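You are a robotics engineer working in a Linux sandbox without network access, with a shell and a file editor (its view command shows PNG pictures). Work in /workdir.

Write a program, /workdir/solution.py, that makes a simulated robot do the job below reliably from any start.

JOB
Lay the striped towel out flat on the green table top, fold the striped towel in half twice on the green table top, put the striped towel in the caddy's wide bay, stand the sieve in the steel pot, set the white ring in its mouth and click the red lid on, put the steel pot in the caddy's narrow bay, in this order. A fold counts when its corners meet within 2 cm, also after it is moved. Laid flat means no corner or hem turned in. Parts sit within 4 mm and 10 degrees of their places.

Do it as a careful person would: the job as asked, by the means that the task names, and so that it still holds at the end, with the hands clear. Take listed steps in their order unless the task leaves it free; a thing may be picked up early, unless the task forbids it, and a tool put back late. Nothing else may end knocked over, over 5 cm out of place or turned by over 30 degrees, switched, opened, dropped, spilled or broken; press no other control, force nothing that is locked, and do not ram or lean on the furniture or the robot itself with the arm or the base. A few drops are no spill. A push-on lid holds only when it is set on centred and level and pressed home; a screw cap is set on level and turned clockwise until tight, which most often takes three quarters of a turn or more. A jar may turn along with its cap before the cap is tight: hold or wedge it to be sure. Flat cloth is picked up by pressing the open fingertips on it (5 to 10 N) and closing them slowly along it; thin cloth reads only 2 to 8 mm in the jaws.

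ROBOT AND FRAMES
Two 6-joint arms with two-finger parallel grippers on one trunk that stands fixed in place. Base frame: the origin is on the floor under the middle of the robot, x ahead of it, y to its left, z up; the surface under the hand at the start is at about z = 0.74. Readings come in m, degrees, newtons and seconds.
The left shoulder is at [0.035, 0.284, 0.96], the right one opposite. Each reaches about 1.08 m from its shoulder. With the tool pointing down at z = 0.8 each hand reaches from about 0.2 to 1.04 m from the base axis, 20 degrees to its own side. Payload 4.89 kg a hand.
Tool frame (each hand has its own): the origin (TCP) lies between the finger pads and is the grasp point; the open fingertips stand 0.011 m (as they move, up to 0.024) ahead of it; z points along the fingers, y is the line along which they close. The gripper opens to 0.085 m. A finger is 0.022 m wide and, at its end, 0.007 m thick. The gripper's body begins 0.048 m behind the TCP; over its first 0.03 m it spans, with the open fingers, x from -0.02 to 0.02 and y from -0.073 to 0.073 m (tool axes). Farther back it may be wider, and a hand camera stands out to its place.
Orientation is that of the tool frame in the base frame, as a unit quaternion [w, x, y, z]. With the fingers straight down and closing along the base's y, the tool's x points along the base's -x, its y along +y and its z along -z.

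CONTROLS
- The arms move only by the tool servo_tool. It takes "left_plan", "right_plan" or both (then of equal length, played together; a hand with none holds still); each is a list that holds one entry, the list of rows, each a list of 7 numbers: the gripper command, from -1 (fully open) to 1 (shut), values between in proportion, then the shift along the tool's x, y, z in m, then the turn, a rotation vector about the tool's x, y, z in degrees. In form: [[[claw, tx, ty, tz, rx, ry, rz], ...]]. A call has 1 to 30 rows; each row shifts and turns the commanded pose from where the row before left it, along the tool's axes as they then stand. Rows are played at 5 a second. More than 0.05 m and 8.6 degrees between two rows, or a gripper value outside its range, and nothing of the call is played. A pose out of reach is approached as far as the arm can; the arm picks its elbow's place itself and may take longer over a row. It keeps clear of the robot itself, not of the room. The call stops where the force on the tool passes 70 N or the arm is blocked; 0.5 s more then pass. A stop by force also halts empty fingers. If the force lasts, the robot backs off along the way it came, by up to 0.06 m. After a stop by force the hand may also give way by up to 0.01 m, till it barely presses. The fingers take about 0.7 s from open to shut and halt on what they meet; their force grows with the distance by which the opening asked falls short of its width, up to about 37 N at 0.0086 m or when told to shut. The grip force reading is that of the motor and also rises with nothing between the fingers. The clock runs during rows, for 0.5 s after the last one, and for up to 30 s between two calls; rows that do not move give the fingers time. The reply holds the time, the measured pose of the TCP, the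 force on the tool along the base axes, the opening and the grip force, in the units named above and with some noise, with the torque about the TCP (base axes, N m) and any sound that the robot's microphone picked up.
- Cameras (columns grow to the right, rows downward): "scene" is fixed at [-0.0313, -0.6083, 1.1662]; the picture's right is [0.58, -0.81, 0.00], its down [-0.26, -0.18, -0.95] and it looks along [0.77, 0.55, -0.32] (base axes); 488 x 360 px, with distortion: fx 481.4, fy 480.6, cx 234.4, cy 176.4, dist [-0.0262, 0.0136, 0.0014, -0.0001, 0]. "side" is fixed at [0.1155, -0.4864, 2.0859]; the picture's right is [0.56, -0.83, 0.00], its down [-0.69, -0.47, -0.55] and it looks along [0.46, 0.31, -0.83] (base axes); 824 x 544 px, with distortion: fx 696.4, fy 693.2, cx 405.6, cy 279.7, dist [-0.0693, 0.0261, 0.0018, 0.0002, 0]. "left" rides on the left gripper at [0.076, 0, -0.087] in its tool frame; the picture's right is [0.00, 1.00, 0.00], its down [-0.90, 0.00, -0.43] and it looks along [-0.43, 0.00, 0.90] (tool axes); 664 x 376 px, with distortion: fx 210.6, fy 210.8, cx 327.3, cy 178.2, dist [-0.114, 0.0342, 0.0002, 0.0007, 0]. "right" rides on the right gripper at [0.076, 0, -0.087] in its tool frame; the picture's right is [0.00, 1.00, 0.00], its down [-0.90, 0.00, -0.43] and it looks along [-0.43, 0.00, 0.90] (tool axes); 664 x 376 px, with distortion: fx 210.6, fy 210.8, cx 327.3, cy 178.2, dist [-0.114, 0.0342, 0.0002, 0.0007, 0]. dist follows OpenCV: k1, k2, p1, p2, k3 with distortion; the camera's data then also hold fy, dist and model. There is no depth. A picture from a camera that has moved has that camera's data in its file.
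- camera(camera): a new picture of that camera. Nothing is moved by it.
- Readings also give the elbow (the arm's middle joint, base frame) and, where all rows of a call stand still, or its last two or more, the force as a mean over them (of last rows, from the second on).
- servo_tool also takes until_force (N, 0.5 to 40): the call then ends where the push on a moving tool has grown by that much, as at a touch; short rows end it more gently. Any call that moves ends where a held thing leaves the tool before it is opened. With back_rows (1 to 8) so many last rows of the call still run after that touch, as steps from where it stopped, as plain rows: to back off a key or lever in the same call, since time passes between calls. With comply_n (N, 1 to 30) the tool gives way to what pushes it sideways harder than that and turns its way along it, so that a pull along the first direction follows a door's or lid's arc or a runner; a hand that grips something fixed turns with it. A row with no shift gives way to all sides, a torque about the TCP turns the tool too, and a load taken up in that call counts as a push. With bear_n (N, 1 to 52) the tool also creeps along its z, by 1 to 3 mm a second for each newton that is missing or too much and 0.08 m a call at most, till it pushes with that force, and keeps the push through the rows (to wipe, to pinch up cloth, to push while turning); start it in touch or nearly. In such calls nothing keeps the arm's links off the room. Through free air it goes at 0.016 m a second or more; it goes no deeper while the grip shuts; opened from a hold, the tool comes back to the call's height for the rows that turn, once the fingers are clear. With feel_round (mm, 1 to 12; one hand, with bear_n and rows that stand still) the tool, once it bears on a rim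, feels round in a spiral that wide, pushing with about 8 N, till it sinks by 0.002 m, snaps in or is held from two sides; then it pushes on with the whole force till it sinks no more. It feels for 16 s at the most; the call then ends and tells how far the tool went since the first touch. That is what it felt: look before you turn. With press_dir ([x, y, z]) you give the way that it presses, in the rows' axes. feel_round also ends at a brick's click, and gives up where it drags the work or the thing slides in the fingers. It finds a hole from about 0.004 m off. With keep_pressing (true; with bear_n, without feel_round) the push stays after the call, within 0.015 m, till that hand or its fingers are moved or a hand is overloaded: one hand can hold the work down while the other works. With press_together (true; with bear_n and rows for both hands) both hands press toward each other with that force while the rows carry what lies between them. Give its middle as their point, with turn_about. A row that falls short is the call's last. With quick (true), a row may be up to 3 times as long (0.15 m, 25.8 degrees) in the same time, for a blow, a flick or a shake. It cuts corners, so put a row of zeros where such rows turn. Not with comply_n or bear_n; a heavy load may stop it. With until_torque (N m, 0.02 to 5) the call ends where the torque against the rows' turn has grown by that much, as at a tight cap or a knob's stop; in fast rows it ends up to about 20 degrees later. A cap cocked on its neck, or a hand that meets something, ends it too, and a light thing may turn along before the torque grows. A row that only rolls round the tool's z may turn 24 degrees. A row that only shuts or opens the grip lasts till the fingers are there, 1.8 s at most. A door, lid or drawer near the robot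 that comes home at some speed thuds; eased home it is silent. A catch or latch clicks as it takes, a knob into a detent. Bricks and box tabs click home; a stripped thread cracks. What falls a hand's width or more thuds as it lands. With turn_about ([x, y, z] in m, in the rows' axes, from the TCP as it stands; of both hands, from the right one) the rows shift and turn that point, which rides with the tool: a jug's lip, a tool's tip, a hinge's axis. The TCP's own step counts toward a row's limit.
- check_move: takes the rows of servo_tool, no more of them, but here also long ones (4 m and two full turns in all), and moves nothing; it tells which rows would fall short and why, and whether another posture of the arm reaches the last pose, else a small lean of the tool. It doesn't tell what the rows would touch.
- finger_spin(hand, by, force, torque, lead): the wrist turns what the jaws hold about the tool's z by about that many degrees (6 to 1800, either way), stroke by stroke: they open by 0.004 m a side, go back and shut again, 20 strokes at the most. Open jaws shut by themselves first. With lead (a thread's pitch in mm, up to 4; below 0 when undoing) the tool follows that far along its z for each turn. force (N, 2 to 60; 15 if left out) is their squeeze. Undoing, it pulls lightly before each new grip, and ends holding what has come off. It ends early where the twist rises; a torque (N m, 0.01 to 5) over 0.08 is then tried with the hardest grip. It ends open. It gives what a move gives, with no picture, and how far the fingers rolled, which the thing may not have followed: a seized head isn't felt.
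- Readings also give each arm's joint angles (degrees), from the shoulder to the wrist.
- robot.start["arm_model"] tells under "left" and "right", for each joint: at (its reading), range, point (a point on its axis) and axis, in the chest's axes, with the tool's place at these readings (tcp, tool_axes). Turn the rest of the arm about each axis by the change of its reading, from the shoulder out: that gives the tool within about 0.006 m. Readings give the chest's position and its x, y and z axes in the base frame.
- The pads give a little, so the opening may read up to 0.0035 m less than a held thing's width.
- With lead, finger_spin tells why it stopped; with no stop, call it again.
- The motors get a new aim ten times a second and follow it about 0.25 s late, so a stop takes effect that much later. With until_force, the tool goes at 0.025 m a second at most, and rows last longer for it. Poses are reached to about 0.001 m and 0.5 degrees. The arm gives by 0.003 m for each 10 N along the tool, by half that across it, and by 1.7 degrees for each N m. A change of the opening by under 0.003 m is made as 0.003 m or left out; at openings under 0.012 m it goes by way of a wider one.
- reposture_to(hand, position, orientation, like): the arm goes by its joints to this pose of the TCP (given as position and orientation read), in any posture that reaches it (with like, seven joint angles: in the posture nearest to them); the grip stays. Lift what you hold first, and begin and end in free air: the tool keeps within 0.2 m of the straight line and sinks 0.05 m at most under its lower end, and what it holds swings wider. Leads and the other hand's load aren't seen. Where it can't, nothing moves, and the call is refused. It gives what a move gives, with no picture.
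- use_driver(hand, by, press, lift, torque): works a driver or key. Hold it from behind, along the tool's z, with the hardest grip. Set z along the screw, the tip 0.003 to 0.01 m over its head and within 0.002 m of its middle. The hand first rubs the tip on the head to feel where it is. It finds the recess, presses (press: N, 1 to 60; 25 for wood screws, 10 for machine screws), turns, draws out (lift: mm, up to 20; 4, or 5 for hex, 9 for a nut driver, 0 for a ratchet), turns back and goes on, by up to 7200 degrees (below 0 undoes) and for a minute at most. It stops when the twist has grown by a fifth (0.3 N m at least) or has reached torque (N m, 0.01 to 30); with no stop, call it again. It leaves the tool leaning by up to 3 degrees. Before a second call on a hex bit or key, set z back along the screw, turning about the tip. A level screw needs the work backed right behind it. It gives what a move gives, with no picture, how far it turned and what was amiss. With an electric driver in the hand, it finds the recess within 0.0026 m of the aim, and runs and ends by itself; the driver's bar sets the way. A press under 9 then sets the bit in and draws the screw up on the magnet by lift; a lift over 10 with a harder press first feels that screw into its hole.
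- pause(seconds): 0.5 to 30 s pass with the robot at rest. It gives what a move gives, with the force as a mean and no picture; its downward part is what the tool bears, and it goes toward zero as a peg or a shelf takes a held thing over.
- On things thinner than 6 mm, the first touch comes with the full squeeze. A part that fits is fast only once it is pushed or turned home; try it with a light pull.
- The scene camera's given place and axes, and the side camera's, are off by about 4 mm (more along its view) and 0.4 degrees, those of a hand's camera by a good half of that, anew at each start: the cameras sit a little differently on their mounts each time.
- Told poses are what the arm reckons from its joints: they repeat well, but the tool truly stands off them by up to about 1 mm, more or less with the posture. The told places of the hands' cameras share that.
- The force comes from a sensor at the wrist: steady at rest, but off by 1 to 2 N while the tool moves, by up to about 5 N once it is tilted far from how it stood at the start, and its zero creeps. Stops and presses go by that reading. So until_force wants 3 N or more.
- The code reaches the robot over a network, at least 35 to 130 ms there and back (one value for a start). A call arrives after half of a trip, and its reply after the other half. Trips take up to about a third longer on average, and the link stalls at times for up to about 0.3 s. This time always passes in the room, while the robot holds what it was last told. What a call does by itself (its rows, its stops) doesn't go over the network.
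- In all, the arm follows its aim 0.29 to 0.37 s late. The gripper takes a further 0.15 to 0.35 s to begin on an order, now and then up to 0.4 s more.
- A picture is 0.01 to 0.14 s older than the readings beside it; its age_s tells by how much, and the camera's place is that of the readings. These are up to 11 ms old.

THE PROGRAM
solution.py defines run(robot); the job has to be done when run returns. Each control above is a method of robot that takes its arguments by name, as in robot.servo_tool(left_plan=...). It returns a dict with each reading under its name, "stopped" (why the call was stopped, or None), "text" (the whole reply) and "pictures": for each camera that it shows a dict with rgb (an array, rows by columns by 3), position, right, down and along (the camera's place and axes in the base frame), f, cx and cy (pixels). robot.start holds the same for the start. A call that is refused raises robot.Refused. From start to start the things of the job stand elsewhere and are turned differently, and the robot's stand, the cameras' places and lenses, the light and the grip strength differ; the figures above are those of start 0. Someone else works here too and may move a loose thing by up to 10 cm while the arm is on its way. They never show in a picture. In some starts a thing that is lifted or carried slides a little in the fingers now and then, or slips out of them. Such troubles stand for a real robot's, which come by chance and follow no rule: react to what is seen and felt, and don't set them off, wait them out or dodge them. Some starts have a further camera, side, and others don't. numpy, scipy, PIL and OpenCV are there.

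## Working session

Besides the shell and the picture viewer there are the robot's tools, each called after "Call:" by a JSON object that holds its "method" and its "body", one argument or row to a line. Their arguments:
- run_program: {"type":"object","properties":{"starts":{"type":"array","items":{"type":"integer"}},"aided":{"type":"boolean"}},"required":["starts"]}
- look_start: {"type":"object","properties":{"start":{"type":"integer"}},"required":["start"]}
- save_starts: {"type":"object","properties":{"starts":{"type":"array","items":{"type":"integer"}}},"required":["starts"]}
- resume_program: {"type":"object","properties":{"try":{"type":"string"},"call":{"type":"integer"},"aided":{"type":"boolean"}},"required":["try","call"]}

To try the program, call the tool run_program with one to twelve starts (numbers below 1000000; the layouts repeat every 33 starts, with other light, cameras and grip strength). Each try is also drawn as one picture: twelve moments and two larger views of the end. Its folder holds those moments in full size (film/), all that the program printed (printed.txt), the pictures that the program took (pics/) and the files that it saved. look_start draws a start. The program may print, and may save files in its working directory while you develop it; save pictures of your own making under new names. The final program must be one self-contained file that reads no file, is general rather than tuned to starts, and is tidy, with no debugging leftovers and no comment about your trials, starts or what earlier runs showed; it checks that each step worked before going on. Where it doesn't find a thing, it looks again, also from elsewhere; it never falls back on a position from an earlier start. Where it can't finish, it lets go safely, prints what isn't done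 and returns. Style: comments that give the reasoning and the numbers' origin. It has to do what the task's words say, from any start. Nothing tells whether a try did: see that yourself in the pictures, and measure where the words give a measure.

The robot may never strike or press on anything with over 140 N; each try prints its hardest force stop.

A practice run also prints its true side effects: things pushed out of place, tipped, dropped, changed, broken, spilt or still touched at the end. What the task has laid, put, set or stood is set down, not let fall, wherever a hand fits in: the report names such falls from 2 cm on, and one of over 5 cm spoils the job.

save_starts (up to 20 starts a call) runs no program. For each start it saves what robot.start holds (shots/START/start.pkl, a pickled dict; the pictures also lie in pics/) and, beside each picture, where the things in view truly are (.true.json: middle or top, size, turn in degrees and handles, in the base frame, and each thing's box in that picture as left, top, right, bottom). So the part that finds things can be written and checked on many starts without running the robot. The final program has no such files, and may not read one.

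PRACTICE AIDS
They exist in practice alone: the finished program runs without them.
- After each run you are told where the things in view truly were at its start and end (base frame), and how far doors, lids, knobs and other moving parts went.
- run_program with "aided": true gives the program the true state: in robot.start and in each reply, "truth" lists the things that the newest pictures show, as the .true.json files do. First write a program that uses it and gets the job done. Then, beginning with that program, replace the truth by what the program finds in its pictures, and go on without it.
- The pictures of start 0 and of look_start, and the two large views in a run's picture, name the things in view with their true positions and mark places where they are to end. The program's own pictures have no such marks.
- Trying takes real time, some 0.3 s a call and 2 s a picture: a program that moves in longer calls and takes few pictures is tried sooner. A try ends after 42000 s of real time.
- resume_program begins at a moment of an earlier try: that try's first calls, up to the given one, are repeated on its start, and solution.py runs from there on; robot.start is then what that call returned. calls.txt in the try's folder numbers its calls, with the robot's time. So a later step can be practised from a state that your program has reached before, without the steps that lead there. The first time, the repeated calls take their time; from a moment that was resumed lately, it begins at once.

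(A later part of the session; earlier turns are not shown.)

View /workdir/dev/m.png

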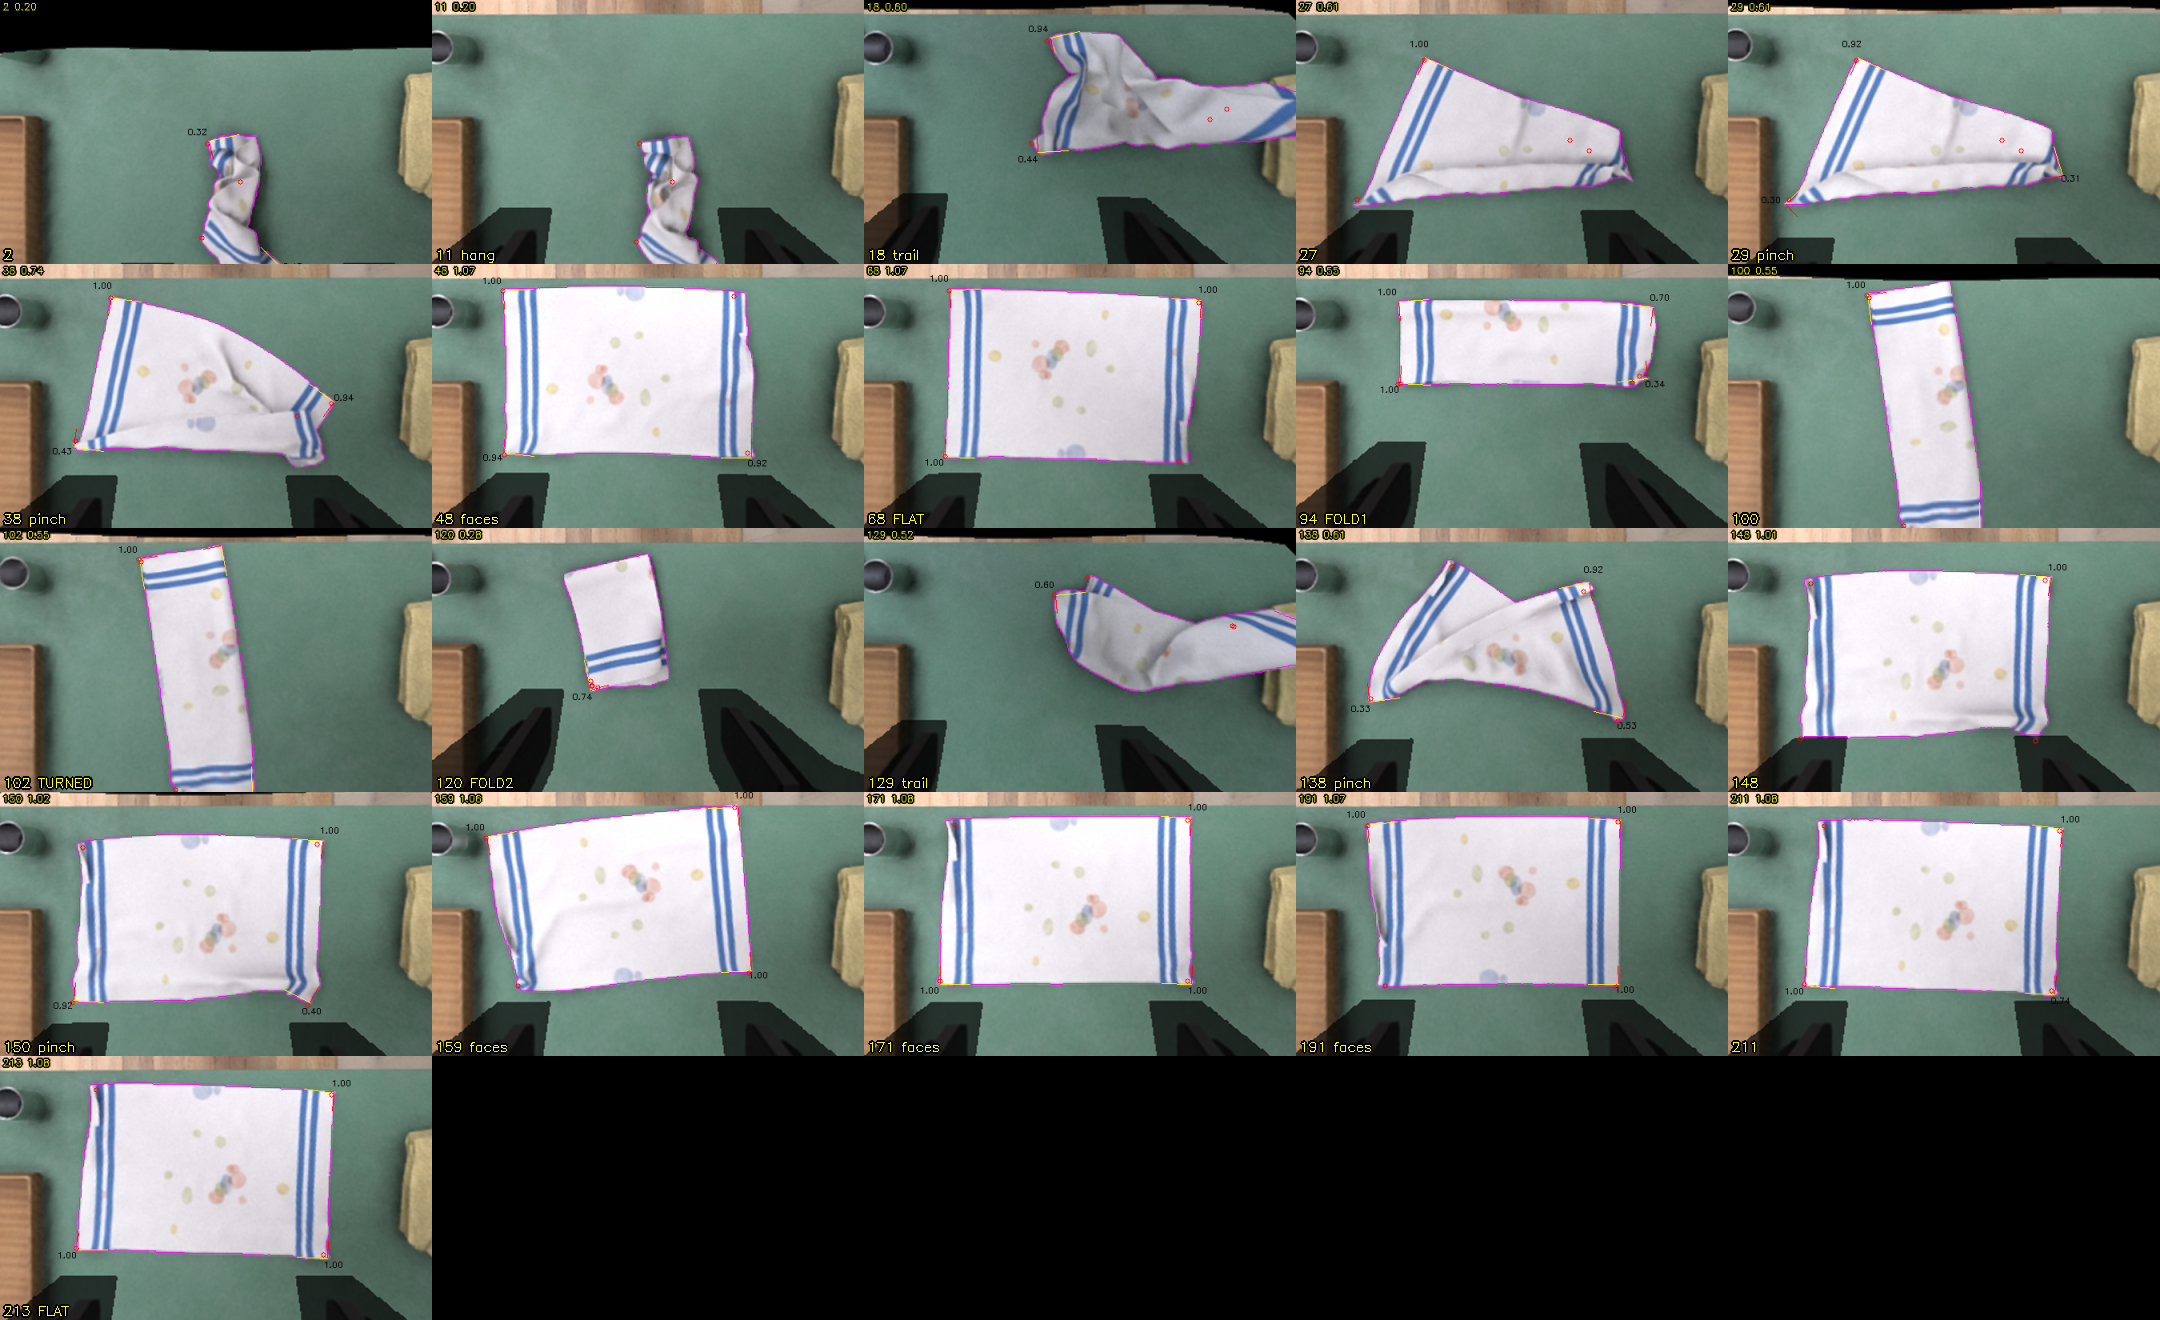

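```bash
cd /workdir; wc -l src/*.py; cat src/d_towel.py
```

```text
  155 src/a_geom.py
  111 src/b_move.py
  366 src/c_see.py
  750 src/d_towel.py
  134 src/e_parts_see.py
  272 src/f_parts.py
   25 src/y_main.py
   78 src/z_debug.py
 1891 total
# ----------------------------------------------------------------------------------------------
# Handling the towel
# ----------------------------------------------------------------------------------------------

INSET = 0.018       # from the corner along the hem, so that the 22 mm finger is wholly on the cloth
LAYER = 0.002       # the towel's thickness
PRESSED = 0.0007    # and what is left of that under a fingertip or in the jaws
OVERHANG = {1: 0.019, 2: 0.0205, 4: 0.0235}     # over the table's edge, by layers; 0.04 would hang straight down
LEAST_GRIP = {1: 0.001, 2: 0.0021, 4: 0.0033}   # a little under what the jaws read on that many layers
GAP = 0.005         # between the table's edge and the fingertips that take the overhang
ABOVE = 0.012       # the fingertips' height over the cloth when they let a hem go
RIGHT_HANDS_REACH = 0.24    # the y up to which the right arm keeps 7 cm from the parked left one
TIME_FOR_TOWEL = 1500       # seconds, after which it isn't begun again; one pass takes about 250
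AHEAD = np.array([1.0, 0.0])
PARKED = {"left": To((0.6, 0.42, 1.02), DOWN, OPEN), "right": To((0.62, -0.25, 1.02), DOWN, OPEN)}


def tip_pose(xy, height, axes, opening=0.0):
    """The pose at which the fingertips' middle is over xy, and their lowest edge `height` over the table."""
    below = 0.011 * abs(axes[2, 0]) + (opening / 2 + 0.007) * abs(axes[2, 1])
    return at(xy, TABLE_Z + height + below) - tip_length(opening) * axes[:, 2], axes


def table_lean(hand, places, yaw):
    """The least lean about the closing line that brings the fingertips to the places, or None. A lean
    that lowers the hand's camera is kept to 22 degrees, which leaves it 7 cm up, clear of the caddy."""
    for lean in sorted(range(-44, 23, 2), key=abs):
        if all(reaches(hand, *tip_pose(xy, 0.01, hand_axes(yaw, lean))) for xy in places):
            return lean
    return None


def low_pose(hand, xy, height, yaw, opening=0.0):
    """Fingertips level, `height` over xy, and as upright as the reach allows."""
    p, axes = tip_pose(xy, height, hand_axes(yaw, table_lean(hand, [xy], yaw) or 0))
    return tip_pose(xy, height, within_reach(hand, p, axes), opening)


def hem_pose(hand, xy, height, lean, pointing, side):
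    """For holding a hem by its faces: the fingers lean toward `pointing` (at 90 degrees they are level)
    and close in that same upright plane. `side` puts the camera on the right (1) or on the left (-1).
    A lean back toward the robot is given up as far as the reach demands."""
    while True:
        axes = hand_axes(bearing(pointing) + 90 * side, lean, bearing(pointing))
        p = at(xy, TABLE_Z + height) - tip_length(0) * axes[:, 2]
        if lean >= 30 or reaches(hand, p, axes):
            return p, within_reach(hand, p, axes)
        lean += 1


class Hold:
    """Where a hand takes a near hem by its faces: `inset` in from the right (side 1) or left (-1) corner."""

    def __init__(self, hand, side, inset):
        self.hand, self.side, self.inset = hand, side, inset


class Pinch:
    """A place to pinch cloth. The inner finger comes down at `anchor` and stays there, so that the
    rest of the towel isn't pulled; the other comes down further along `outward` and sweeps in."""

    def __init__(self, hand, anchor, outward, opening, slack=45):
        self.hand, self.anchor, self.opening = hand, np.asarray(anchor, float), opening
        self.level = 0.0        # of what the cloth lies on, over the table
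        # Of the two yaws that close along `outward`, first the one with the camera away from the other hand.
        ahead = radial(hand, anchor) + (20 if hand == "right" else -20)
        square = ahead + wrap(bearing(outward) - 90 - ahead, 180)
        away = square + wrap(radial(hand, anchor) - square, 180)
        # Where reach is short, the closing line is turned so that the lean is away from the shoulder.
        yaws = [square + np.sign(away - square) * min(given, abs(away - square)) for given in range(0, slack + 1, 5)]
        for self.yaw in [y for yaw in yaws for y in (yaw, yaw - 180 * np.sign(yaw - ahead)) if abs(y - ahead) < 160]:
            side = heading(self.yaw + 90)
            self.outward = side if side @ outward > 0 else -side
            self.lean = table_lean(hand, [self.anchor, self.anchor + self.outward * opening / 2], self.yaw)
            if self.lean is not None:
                break

    def possible(self):
        return self.lean is not None

    def ready(self):
        """The pose with the open fingertips just over the cloth."""
        axes = hand_axes(self.yaw, self.lean)
        return tip_pose(self.anchor + self.outward * self.opening / 2, self.level + 0.005, axes, self.opening)


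def hem_pinch(hand, place, outward, bite):
    """A pinch that takes `bite` of the hem at `place`; the outer finger starts just off the cloth."""
    return Pinch(hand, place - bite * outward, outward, bite + 0.006)


def hem_pinches(ends, bite=0.034):
    """Pinches for both hands at the left and the right end of a long hem."""
    left, right = ends
    along = unit(left.xy - right.xy)
    outward = -across(along) * np.sign(across(along) @ (left.short + right.short))
    return [hem_pinch(h, c.xy - s * along * (INSET if c.score else INSET + 0.005), outward, bite)
            for h, c, s in zip(HANDS, ends, (1, -1))]


def corner_pinch(hand, corner):
    """A pinch that straddles a corner 2.2 cm in from its tip, where it is as wide as the jaws."""
    centre, side = corner.xy + 0.022 * corner.inward, across(corner.inward)
    side = side * np.sign(side @ heading(radial(hand, centre)))
    pinch = Pinch(hand, centre, side, 0.044, slack=90)
    pinch.anchor = centre - pinch.outward * pinch.opening / 2
    return pinch


LONG_HEM = [Hold("left", -1, INSET), Hold("right", 1, INSET)]


def facing(hand, yaw, direction, wanted):
    """The yaw that turns a direction in the held cloth as wanted, as far as the wrist comfortably goes."""
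    ahead = 20 if hand == "right" else -10
    return ahead + np.clip(wrap(yaw + bearing(wanted) - bearing(direction) - ahead), -125, 125)


class TowelJob:
    def __init__(self, arms, find_caddy):
        self.arms, self.find_caddy = arms, find_caddy
        self.front = self.right = self.left = None      # the free part of the table
        self.middle = None                              # where the towel is laid out
        self.mount_errors = {}
        self.pinched = True         # whether the towel was last held by a pinch
        self.further = 0.0          # how much further than usual a hem is drawn over the edge
        self.bite = None            # how deep the hem that was taken there lies in the jaws

    def travel(self, ways):
        """Moves empty hands; those that are low first rise over the tallest thing on the table."""
        clear = TABLE_Z + 0.13
        now = {h: self.arms.aim[h][0] for h in ways}
        if any(p[2] < clear - 0.01 for p in now.values()):
            ways = {h: [To(at(now[h], max(now[h][2], clear)))] + way for h, way in ways.items()}
        if self.arms.move(ways, quick=True):
            return True
        # Arms that have come too near each other stay locked until the upper one moves off by itself.
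        upper = max(HANDS, key=lambda h: self.arms.aim[h][0][2])
        if "other arm" in self.arms.reply["text"] and not self.holding(upper):
            self.arms.move({upper: [PARKED[upper]]})
        return False

    def park(self, *hands):
        away = [h for h in hands if dist(self.arms.aim[h][0], PARKED[h].p) > 0.01 or self.arms.opening[h] < OPEN]
        if away:
            self.travel({h: [PARKED[h]] for h in away})

    # ---- looking

    def view(self, near, hand="left", height=1.05, park=True, layers=1):
        """A map from above. It is clear of the fingers from 0.19 behind `near` to 0.18 ahead of it."""
        ways = {h: [PARKED[h]] for h in HANDS if h != hand and park}
        self.travel({hand: [To(*view_pose(hand, near, height), OPEN), To()], **ways})
        return Map(self.arms.picture(hand), TABLE_Z + layers * LAYER)

    def close_up(self, hand):
        """A picture with the camera's place corrected. The hand's first one has to show its empty jaws shut."""
        picture = self.arms.picture(hand)
        if hand not in self.mount_errors:
            self.mount_errors[hand] = mount_error(picture)
            log('mount', hand, self.mount_errors[hand])  #DBG
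        return {**picture, "position": picture["position"] + self.mount_errors[hand] @ [picture["right"], picture["down"]]}

    def look(self, near, height=1.05, layers=1):
        """The towel as seen from above, from higher up or elsewhere if it isn't wholly in view."""
        lookouts = [(0.8, 0.25), (0.85, -0.15), (0.9, 0.1)]
        for attempt in range(5):
            hand = "right" if near[1] < 0 else "left"
            towel = Towel(self.view(near, hand, height + 0.03 * attempt, layers=layers))
            dbg_towel(towel)  #DBG
            if towel.found and (towel.whole or attempt >= 3):
                self.park("right")
                return towel
            if towel.found:
                near = (towel.rim.min(0) + towel.rim.max(0)) / 2
< truncated lines 215-527 >
....055 + 0.005 * layers
        # Four layers that are gripped level and then bent up slide 8 mm on each other; gripped with
        # their ends bent up by 30 degrees, they come down again as they were.
        flattest = 60 if layers == 4 else 90
        near, under, shut, away = {}, {}, {}, {}
        for k, place in zip(holds, places):
            lean = next(a for a in range(flattest, 0, -2) if wrist_pitch(k.hand, *hem_pose(k.hand, place - 0.03 * inward, 0, a, inward, k.side)) < 268)

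            def lower_finger(back, height, opening, rows, asked=None):
                p, axes = hem_pose(k.hand, place - back * inward, height, lean, inward, k.side)
                p = p + opening / 2 * axes[:, 1] * np.sign(axes[2, 1]) + (tip_length(0) - tip_length(opening)) * axes[:, 2]
                return To(p, axes, opening if asked is None else asked, rows)

            high = To(*hem_pose(k.hand, place - 0.04 * inward, 0.08, 35, inward, k.side), wide)
            # The top is 25 mm thick; any lower, the fingertip could hook under it.
            near[k.hand] = [high, lower_finger(0.028, -0.023, wide, 2), To()]
            under[k.hand] = [lower_finger(-0.002, -0.023, wide, 3), To(), lower_finger(0, 0.001, wide, 4)]
            # The gripper follows some two rows later than the arm, so it is sent off as much earlier.
            shut[k.hand] = [To(opening=2 / 3 * wide, rows=2), lower_finger(0, 0.001, wide / 3, 4, 0), lower_finger(0, layers * LAYER / 2, 0, 2), To()]
            away[k.hand] = [To(opening=wide), To(at(place - 0.06 * inward, TABLE_Z + 0.01), rows=3), high]
            log('   lean', k.hand, lean)  #DBG
        arms.move(near, quick=True)
        if arms.move(under):
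            dbg_pics(arms, list(under))  #DBG
            arms.move(shut)
            dbg_pics(arms, list(under))  #DBG
            if any(arms.width(h) > 0.0065 for h in shut):
                arms.pause()
            # A hem that drooped too far has rolled up in the jaws and reads 9 mm or more. Too little
            # means that a layer was too short to be caught.
            rolled = max(map(arms.width, shut)) > 0.0065 + 0.0005 * layers
            if not rolled and min(map(arms.width, shut)) > LEAST_GRIP[layers]:
                self.further = 0.0
                return True
            self.further = np.clip(self.further + (-0.003 if rolled else 0.003), -0.005, 0.006)
        arms.move(away)
        return False

    @staticmethod
    def lift(hold, place, inward, height, ahead=0.0):
        """The way up from the edge. The fingers keep in line with the cloth, which hangs as a chain does."""
        return [To(*hem_pose(hold.hand, place + ahead * h / height * inward, h, lean, inward, hold.side), rows=3)
                for h, lean in ((0.03, 48), (0.075, 28), (height, 12))]

    def set_down(self, hands, way):
        """Opens and draws the jaws off a hem that is held just over its place. The lower finger lays it over."""
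        arms, way = self.arms, 0.028 * unit(way)
        arms.move({h: [To(opening=0.02), To(), To(arms.aim[h][0] + way, rows=4), To(arms.aim[h][0] + way + 0.05 * UP, rows=2)]
                   for h in hands})

    # ---- folding

    def fold_over(self, towel, holds, layers, beyond):
        """Folds the near end of the towel onto its far end, and `beyond` past it."""
        arms, level = self.arms, TABLE_Z + layers * LAYER
        near_right, near_left, far_left, far_right = towel.frame()
        depth = (far_left + far_right - near_left - near_right) / 2
        inward, half = unit(depth), dist(depth, 0) / 2
        places = self.take_at_edge(holds, [near_right if k.side > 0 else near_left for k in holds], depth, layers)
        if not places:
            return
        inward = AHEAD if len(holds) > 1 else inward
        along, hands = across(inward), [k.hand for k in holds]
        free = half - self.bite

        def station(k, xy, height, lean, rows):
            return To(*hem_pose(k.hand, xy, 2 * layers * LAYER + height, lean, inward, k.side), rows=rows)

        ways = {}
        for k, p in zip(holds, places):
            # Lifting the hem by half the length draws the far end in, so the crease comes 3 cm from the edge.
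            crease = p + (0.03 + GAP) * inward
            ways[k.hand] = self.lift(k, p, inward, 1.08 * half) + [
                station(k, crease + 0.25 * free * inward, 0.93 * free, -5, 3),
                station(k, crease + 0.55 * free * inward, 0.68 * free, -20, 3),
                station(k, crease + (free - 0.04) * inward, 0.055, -30, 3), To()]
        if not (arms.move(ways) and self.holding(*hands)):
            return self.put_down()
        # The lower corners are in view now, and each hand goes by its own.
        ways, corners = {}, []
        for k, p in zip(holds, places):
            guess = p + (0.03 + GAP + half) * inward - k.side * k.inset * along
            corner = corner_near(self.close_up(k.hand), guess, inward - k.side * along, level, self.front)
            corners.append(guess if corner is None else corner)
            # The sag of the overhang draws its corners in by 3 mm before the jaws close. The curve that
            # the cloth hangs in puts the hem 2 mm further; the right hand, less leant, leaves it 2 mm short.
            short = 0.002 if k.hand == "right" else -0.002
            end = corners[-1] + k.side * (k.inset - 0.003) * along + (beyond + short - self.bite) * inward
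            ways[k.hand] = [station(k, end - 0.01 * inward, ABOVE + 0.02, -30, 3), station(k, end, ABOVE, -30, 3), To()]
            log('release', k.hand, end, np.degrees(np.arcsin(ways[k.hand][1].axes[0, 2])))  #DBG
        arms.move(ways)
        dbg_pics(arms, hands)  #DBG
        self.set_down(hands, at(inward, 0))
        dbg_pics(arms, hands)  #DBG
        if layers == 1:
            self.stroke(holds, corners)

    def stroke(self, holds, corners):
        """Passes the fingertips outward over the corners of the first fold, as one that has stayed curled
        up would be turned in by the second. They keep 5 mm over flat cloth, which the pads would drag."""
        ways = {}
        for k, corner in zip(holds, corners):
            outward = unit([1, -k.side])
            ways[k.hand] = [To(*low_pose(k.hand, corner - back * outward, 2 * LAYER + height, 90 * k.side), 0, rows)
                            for back, height, rows in ((0.055, 0.04, 3), (0.055, 0.011, 2), (0.035, 0.005, 2), (0.008, 0.005, 2), (0.008, 0.05, 2))]
        self.arms.move(ways)

    def fold(self, towel, holds, layers, beyond=0.0):
        """Gives the towel after a fold, which is tried again as long as it leaves the towel as it was."""
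        for _ in range(3):
            self.fold_over(towel, holds, layers, beyond)
            towel = self.look(np.array([self.front + 0.135, towel.centre[1]]), 1.02 if layers == 1 else 0.98, 2 * layers)
            if not (self.laid_out(towel) if layers == 1 else self.end_on(towel)):
                break
        return towel

    @staticmethod
    def end_on(towel):
        """Whether the towel is folded once and points at the table's edge."""
        near_right, _, _, far_right = towel.frame()
        return towel.shaped(2) and far_right[0] - near_right[0] > 0.92 * TOWEL_LONG

    def corner_height(self, towel):
        """How high the four corners stand after the second fold. From above, one that has curled up
        looks flat; seen from 22 degrees over the table, it stands out against the green."""
        corner, axes = towel.frame()[3], hand_axes(0, 45)
        self.travel({"left": [To(at(corner - 0.2 * AHEAD, TABLE_Z + 0.08) - axes @ EYE, axes), To()]})
        height = height_at(self.close_up("left"), corner)
        log('height', height)  #DBG
        return height

    def turn_strip(self, towel):
        """Turns the once folded towel under both hands, so that its right end comes to the table's edge."""
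        near_right, near_left, far_left, far_right = towel.frame()
        length = (near_left + far_left - near_right - far_right) / 2
        start, span = (near_right + far_right) / 2 + 0.045 * unit(length), dist(length, 0) - 0.08
        # The left arm has to pass the right wrist. In the arm model that leaves 6 cm at least if the
        # strip ends at this y, 8 degrees askew, and each hand presses 2.2 cm to its own side.
        y, askew, aside = np.clip(0.17, self.right + 0.1, self.left - 0.15), 8, 0.022
        paths = {"left": [], "right": []}
        for part in np.linspace(0, 1, 6):
            angle = bearing(length) + part * (askew - bearing(length))
            along = heading(angle)
            # The end's near corner slides along just behind the edge.
            x = self.front + 0.01 + along @ [0.045, TOWEL_SHORT / 4]
            xy = start + [min(1, 2 * part), part] * (np.array([x, y]) - start)
            paths["right"].append((xy - aside * across(along), angle))
            paths["left"].append((xy + span * along + aside * across(along), angle))
        self.over({h: path[0] for h, path in paths.items()}, 2, 0.05)
        self.slide(paths, 2)
        return self.look(np.array([self.front + 0.22, y + 0.02]), 1.13, 2)

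    # ---- putting away

    def turn_packet(self, towel):
        """Turns the folded towel under the left hand's open fingertips until its hems face the table's
        edge. Carried by its crease, its layers would fan out and come down up to 15 mm apart."""
        for _ in range(3):
            if not towel.shaped(4) or self.hems_on(towel):
                break
            by = wrap(180 - bearing(towel.open_end()))
            goal = np.array([self.front + 0.035 + TOWEL_LONG / 4, np.clip(0.15, self.right + 0.16, self.left - 0.16)])
            # The wrist turns as far to the one side of straight ahead as to the other.
            yaws = np.linspace(-by / 2, by / 2, 2 + int(abs(by)) // 50)
            path = [(towel.centre, yaws[0])] + [(goal, yaw) for yaw in yaws[1:]]
            self.over({"left": path[0]}, 4, 0.07)
            self.slide({"left": path}, 4)
            towel = self.look(goal, 0.98, 4)
            log('TURNED2', by)  #DBG
        return towel

    @staticmethod
    def hems_on(towel):
        """Whether the towel is folded twice and lies with its hems square to the table's edge."""
        return towel.shaped(4) and towel.open_end() @ AHEAD < -0.993 and towel.centre[1] < RIGHT_HANDS_REACH

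    def carry_to(self, towel, caddy):
        """Lays the folded towel in the wide bay, crease first. False if it wasn't lifted."""
        arms = self.arms
        near_right, near_left, far_left, far_right = towel.frame()
        depth = (far_left + far_right - near_left - near_right) / 2
        inward, length, width = unit(depth), dist(depth, 0), dist(near_left + far_left, near_right + far_right) / 2
        # As near to the four corners, which are on the left, as it can be held and still hang straight.
        aside = 0.012
        hold = Hold("right", -1, width / 2 - aside)
        places = self.take_at_edge([hold], [near_left], depth, 4)
        if not places:
            return False
        along = across(caddy.narrow_side)
        along = along * np.sign(along[0])
        hang = length - self.bite
        # The fingertips end 57 mm from the near wall, leaning by 22 degrees at most. That leaves the
        # crease 1 cm short of the far wall, and the finger's links clear of a pot in front of the caddy.
        end = caddy.wide_bay - (WIDE_BAY_SIZE[0] / 2 - 0.057) * along + aside * across(along)

        def station(ahead, height, lean, rows):
            return To(*hem_pose("right", end + ahead * along, CADDY_FLOOR + height, lean, along, hold.side), rows=rows)

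        # The crease is carried 9 cm high, over the tallest of the parts.
        way = self.lift(hold, places[0], inward, hang + 0.02, ahead=0.1)
        way.append(To(*hem_pose("right", places[0] + 0.14 * inward, hang + 0.09, 5, inward, hold.side), rows=3))
        way += [station(0.22, hang + 0.085, 5, 14), To(rows=2)]
        if arms.move({"right": way}) and self.holding("right"):
            dbg_pics(arms, ["right"])  #DBG
            # It comes down behind the far wall and is drawn in over it along the curve of a dragged
            # chain. With any slack, the lowest layer would bulge out backward and stay so.
            arms.move({"right": [station(0.22, hang + 0.005, 5, 4), station(0.18, 0.17, 10, 4), station(0.117, 0.13, 15, 4), station(0.06, 0.09, 22, 4),
                                 station(0.015, 0.048, 22, 4), station(0, 3 * LAYER + ABOVE, 22, 3), To()]})
            dbg_pics(arms, ["right"])  #DBG
            # The way back is upward, as the bay's wall is close behind.
            self.set_down(["right"], at(-along, 1))
            dbg_pics(arms, ["right"])  #DBG
        else:
            self.put_down()
        return True

    def stow(self, towel):
        """Gives the towel as it lies after it has been put in the wide bay, and whether it is neatly inside."""
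        for _ in range(3):
            towel = self.turn_packet(towel)
            if not self.hems_on(towel):
                return towel, False
            self.park("left")
            if self.carry_to(towel, self.find_caddy()):
                break
            towel = self.look(towel.centre, 0.98, 4)
        caddy = self.find_caddy()
        towel = Towel(Map(caddy.picture, TABLE_Z + CADDY_FLOOR + 4 * LAYER))
        dbg_towel(towel)  #DBG
        if towel.found and caddy.holds(towel.rim):
            return towel, towel.shaped(4)
        return self.look(self.middle), False

    # ---- the whole

    def do(self):
        """Whenever a check fails, the towel is shaken out and begun again."""
        towel = self.survey()
        for attempt in range(5):
            towel = self.spread(self.start_afresh(towel) if attempt else towel)
            log('FLAT')  #DBG
            towel = self.fold(towel, LONG_HEM, 1)
            log('FOLD1')  #DBG
            if not towel.shaped(2):
                continue
            towel = self.turn_strip(towel)
            log('TURNED')  #DBG
            if not self.end_on(towel):
                continue
            # One hand holds the end 4 cm from its loose corners; from its middle they would flop down
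            # and be turned in. Laying the folded towel in the bay takes its upper half back by 3 mm;
            # most of that is given in advance.
            towel = self.fold(towel, [Hold("left", 1, 0.04)], 2, beyond=0.002)
            log('FOLD2')  #DBG
            # Of the 2 cm that the corners may be apart, 6 mm are left for their offset and for the carry.
            if not towel.shaped(4) or self.corner_height(towel) > 0.014:
                continue
            towel, neat = self.stow(towel)
            log('STOWED', neat)  #DBG
            neat = neat and not (attempt == 0 and VAR.get('redo'))  #DBG
            if neat:
                return
        raise Trouble("the towel's corners don't meet")
```

```bash
cd /workdir; sed -n 150,345p src/d_towel.py
```

```text
    def view(self, near, hand="left", height=1.05, park=True, layers=1):
        """A map from above. It is clear of the fingers from 0.19 behind `near` to 0.18 ahead of it."""
        ways = {h: [PARKED[h]] for h in HANDS if h != hand and park}
        self.travel({hand: [To(*view_pose(hand, near, height), OPEN), To()], **ways})
        return Map(self.arms.picture(hand), TABLE_Z + layers * LAYER)

    def close_up(self, hand):
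        """A picture with the camera's place corrected. The hand's first one has to show its empty jaws shut."""
        picture = self.arms.picture(hand)
        if hand not in self.mount_errors:
            self.mount_errors[hand] = mount_error(picture)
            log('mount', hand, self.mount_errors[hand])  #DBG
        return {**picture, "position": picture["position"] + self.mount_errors[hand] @ [picture["right"], picture["down"]]}

    def look(self, near, height=1.05, layers=1):
        """The towel as seen from above, from higher up or elsewhere if it isn't wholly in view."""
        lookouts = [(0.8, 0.25), (0.85, -0.15), (0.9, 0.1)]
        for attempt in range(5):
            hand = "right" if near[1] < 0 else "left"
            towel = Towel(self.view(near, hand, height + 0.03 * attempt, layers=layers))
            dbg_towel(towel)  #DBG
            if towel.found and (towel.whole or attempt >= 3):
                self.park("right")
                return towel
            if towel.found:
                near = (towel.rim.min(0) + towel.rim.max(0)) / 2
                near[0] = min(near[0] - 0.02 * attempt, 0.92)
            elif lookouts:
                near = lookouts.pop(0)
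        raise Trouble("the towel wasn't found on the table")

    def survey(self):
        """Finds the towel, the table's front edge and the free stretch between the other things."""
        seen = [Towel(Map(self.arms.robot.start["pictures"][h])) for h in HANDS]
        near = max((t for t in seen if t.found), key=lambda t: t.area, default=None)
        near = np.array([0.85, 0.2]) if near is None else near.centre
        towel = self.look(np.array([min(near[0] - 0.06, 0.86), near[1]]))
        things = towel.view.xy[sum(blobs(towel.obstacles, 0.0004 / towel.view.cell ** 2), np.zeros_like(towel.mask))]
        self.front = self.view((0.78, towel.centre[1]), height=1.0, layers=0).front_edge(towel.centre[1])
        ys = things[(things[:, 0] > self.front + 0.02) & (things[:, 0] < self.front + 0.4), 1]
        self.right = max(ys[ys < towel.centre[1]], default=towel.centre[1] - 0.3)
        self.left = min(ys[ys > towel.centre[1]], default=towel.centre[1] + 0.3)
        # The right hand is the one short of reach, so the towel goes only 6 cm clear of that side.
        self.middle = np.array([self.front + 0.035 + TOWEL_SHORT / 2, self.right + 0.065 + TOWEL_LONG / 2])
        log('survey', self.front, self.right, self.left, self.middle)  #DBG
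        return towel

    # ---- taking hold and letting go

    def hover(self, *pinches):
        ways = {}
        for pinch in pinches:
            p, axes = pinch.ready()
            ways[pinch.hand] = [To(p - 0.05 * axes[:, 2] + 0.015 * UP, axes, pinch.opening), To()]
        return self.travel(ways)

    def pinch(self, *pinches):
        """From hovering, presses the open fingertips on the cloth and closes them along it. True if
        every hand then holds cloth; if not, all have let go."""
        arms, down, shut = self.arms, {}, {}
        for pinch in pinches:
            p, axes = pinch.ready()
            down[pinch.hand] = [To(p + 0.012 * UP, axes, rows=2), To(p)]
            p = p - 0.004 * UP
            sweep = pinch.opening / 2 * at(pinch.outward, 0)
            # The gripper follows about a row later than the arm, so it is sent off a row earlier.
            shut[pinch.hand] = [To(p), To(), To(opening=0.8 * pinch.opening), To(p - 0.8 * sweep, opening=0, rows=4),
                                To(p - sweep), To(rows=2)]
        hands, self.pinched = list(down), True
        if arms.move(down):
            arms.move(shut, bear_n=7)
            if any(arms.width(h) > 0.012 for h in hands):
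                arms.pause()
            if self.holding(*hands):
                return True
        arms.move({h: [To(arms.aim[h][0] + 0.012 * UP), To(opening=0.04), To(),
                       To(arms.aim[h][0] + 0.06 * UP, rows=2)] for h in hands})
        return False

    def holding(self, *hands):
        """Cloth reads 2 to 8 mm in the jaws (a small loop less), empty jaws 0."""
        return all(0.0005 < self.arms.width(h) < 0.02 and self.arms.opening[h] == 0 for h in hands)

    def let_go(self, outward, length):
        """Opens a little and draws the jaws outward, so that the inner finger lays the held end over."""
        ways = {}
        for hand, direction in outward.items():
            p = self.arms.aim[hand][0] + length * at(direction, 0)
            ways[hand] = [To(opening=0.022), To(), To(p, rows=4), To(p + 0.05 * UP, rows=2)]
        self.arms.move(ways)

    # ---- spreading

    def yaw(self, hand):
        return tilt_and_yaw(hand, *self.arms.aim[hand])[1]

    def trail(self, hand, yaw):
        """Lifts the towel till it hangs free from one hand, then lowers it toward the left, so that
        its lowest corners trail behind. True if the hand still holds it."""
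        arms, x, y = self.arms, self.front + 0.14, self.right + 0.11
        length = 0.42 if hand == "left" else max(0, RIGHT_HANDS_REACH - y)
        top = np.hypot(TOWEL_LONG, TOWEL_SHORT) + 0.04
        now = arms.aim[hand][0]
        # The way up is over the middle, so that a towel that slips falls on itself and not on the parts.
        way = [To(at(now, max(now[2], TABLE_Z + 0.13))),
               To(*carry_pose(hand, (x, y + 0.11, max(now[2], TABLE_Z + 0.36)), yaw))]
        for part, height in ((0, top), (0.24, top - 0.08), (0.57, top - 0.2), (1, top - 0.36)):
            way.append(To(*carry_pose(hand, (x, y + part * length, TABLE_Z + height), yaw), rows=4))
        arms.move({hand: way})
        return self.holding(hand)

    def put_down(self, trailing=False):
        """With one hand or none left on the towel, it is laid along the table and let go."""
        arms = self.arms
        held = [h for h in HANDS if self.holding(h)]
        held = held[:1]
        self.travel({h: [To(opening=0.04), PARKED[h]] for h in HANDS if h not in held})
        for hand in held:
            if trailing or self.trail(hand, np.clip(self.yaw(hand), -90, 90)):
                xy = np.array([self.front + 0.14, np.clip(arms.aim[hand][0][1], self.right + 0.1, self.left - 0.1)])
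                arms.move({hand: [To(*low_pose(hand, xy, 0.04, self.yaw(hand)), rows=4)]})
                self.let_go({hand: AHEAD}, 0.0)

    def hang_and_trail(self, corner):
        """Lifts the towel by one corner and trails it. The right hand takes a corner of the trailing
        end, the one on the same long hem if it shows, and both lay the towel out."""
        arms = self.arms
        first = corner_pinch("left", corner)
        if not (self.hover(first) and self.pinch(first)):
            return
        yaw = facing("left", first.yaw, corner.inward, (0, -1))
        if not self.trail("left", yaw):
            return self.put_down()
        end = Towel(self.view((self.front + 0.17, self.right + 0.19), "right", 1.0, park=False))
        dbg_towel(end)  #DBG
        if not end.found:
            return self.put_down(trailing=True)
        held = arms.aim["left"][0][:2]
        tip = end.tip(end.rim[end.rim[:, 1].argmin()])
        corners = [c for c in end.corners() if c.score > 0.4 and c.xy[1] < tip.xy[1] + 0.14]
        on_hem = [c for c in corners if c.xy[1] > tip.xy[1] + 0.035 and unit(held - c.xy) @ c.long > 0.8]
        choice = on_hem + [c for c in corners if c.xy[1] < tip.xy[1] + 0.035] + [tip]
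        # The hands keep 22 cm apart, and both fingers have to come down on the table.
        pinches = [corner_pinch("right", c) for c in choice if c.xy[1] < held[1] - 0.22 and c.xy[0] > self.front + 0.01]
        second = next((p for p in pinches if p.possible()), None)
        log('trail', [(c.xy.round(3).tolist(), round(float(c.score), 2)) for c in choice], 'on_hem', len(on_hem), second and (second.yaw, second.lean))  #DBG
        if not (second and self.hover(second) and self.pinch(second) and self.holding("left")):
            return self.put_down(trailing=True)
        self.lay({"left": yaw, "right": second.yaw}, min(dist(arms.aim["left"][0], arms.aim["right"][0]) - 0.03, 0.42))

    def lay(self, yaws, span, bite=0.034, stretch=True):
        """Lifts the towel clear with both hands, pulls it taut between them, lets it hang in front of
        the table and draws it back on over the edge, which combs out what has curled in."""
        arms, end = self.arms, self.middle[0] + TOWEL_SHORT / 2 - bite - 0.45 * ABOVE

        def both(x, height, rows=1):
            places = {h: np.array([x, self.middle[1] + s * span / 2]) for h, s in zip(HANDS, (1, -1))}
            return {h: To(*low_pose(h, places[h], height, yaws[h]), rows=rows) for h in HANDS}

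        def play(*stations, **options):
            return arms.move({h: [s[h] for s in stations] for h in HANDS}, **options)

        rise = {h: To(arms.aim[h][0] + max(0, TABLE_Z + 0.12 - arms.aim[h][0][2]) * UP) for h in HANDS}
        if not (play(rise, both(self.front + 0.1, 0.3, 5)) and self.holding(*HANDS)):
            return self.put_down()
        if stretch:
            span = 0.45
            play(both(self.front + 0.1, 0.3), until_force=3)
            # A hem gives about 4 mm for each newton; all but a little of that is handed back.
            pull = (arms.force("right")[1] - arms.force("left")[1]) / 2
            tips = [arms.aim[h][0] + tip_length(0) * arms.aim[h][1][:, 2] for h in HANDS]
            span = tips[0][1] - tips[1][1] - 0.004 * max(0, pull - 0.7)
            log('span', span, pull)  #DBG
        if not self.holding(*HANDS):
            return self.put_down()
        # Held closer together than a long hem's ends, it would hang too deep to come back on in full.
        out = [both(self.front - 0.07, 0.26), both(self.front - 0.06, 0.1, 4)] if span > 0.32 else [both(self.front + 0.05, 0.42)]
        back = [both(end - 0.11, 0.09, 7), both(end - 0.04, 0.04, 3), both(end, ABOVE, 3)]
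        if not (play(*out, *back) and self.holding(*HANDS)):
            return self.put_down()
        self.let_go({h: AHEAD for h in HANDS}, bite + 0.45 * ABOVE)

    def lay_by_faces(self, left, right, inward):
        """Takes the near hem by its faces and lays the towel out from it. False if it wasn't touched."""
        log('hem', 'faces', left, right)  #DBG
        places = self.take_at_edge(LONG_HEM, [left, right], TOWEL_SHORT * inward, 1)
        if places:
            self.pinched = False
            self.arms.move({k.hand: self.lift(k, p, AHEAD, 0.2) for k, p in zip(LONG_HEM, places)})
            self.lay({"left": -90, "right": 90}, dist(*places), self.bite, stretch=False)
        return places is not None

    def lay_by_hem(self, ends):
        """Takes the two ends of a long hem and lays the towel out from it."""
        left, right = ends
        # Two clean corners a full hem apart need no stretching.
```

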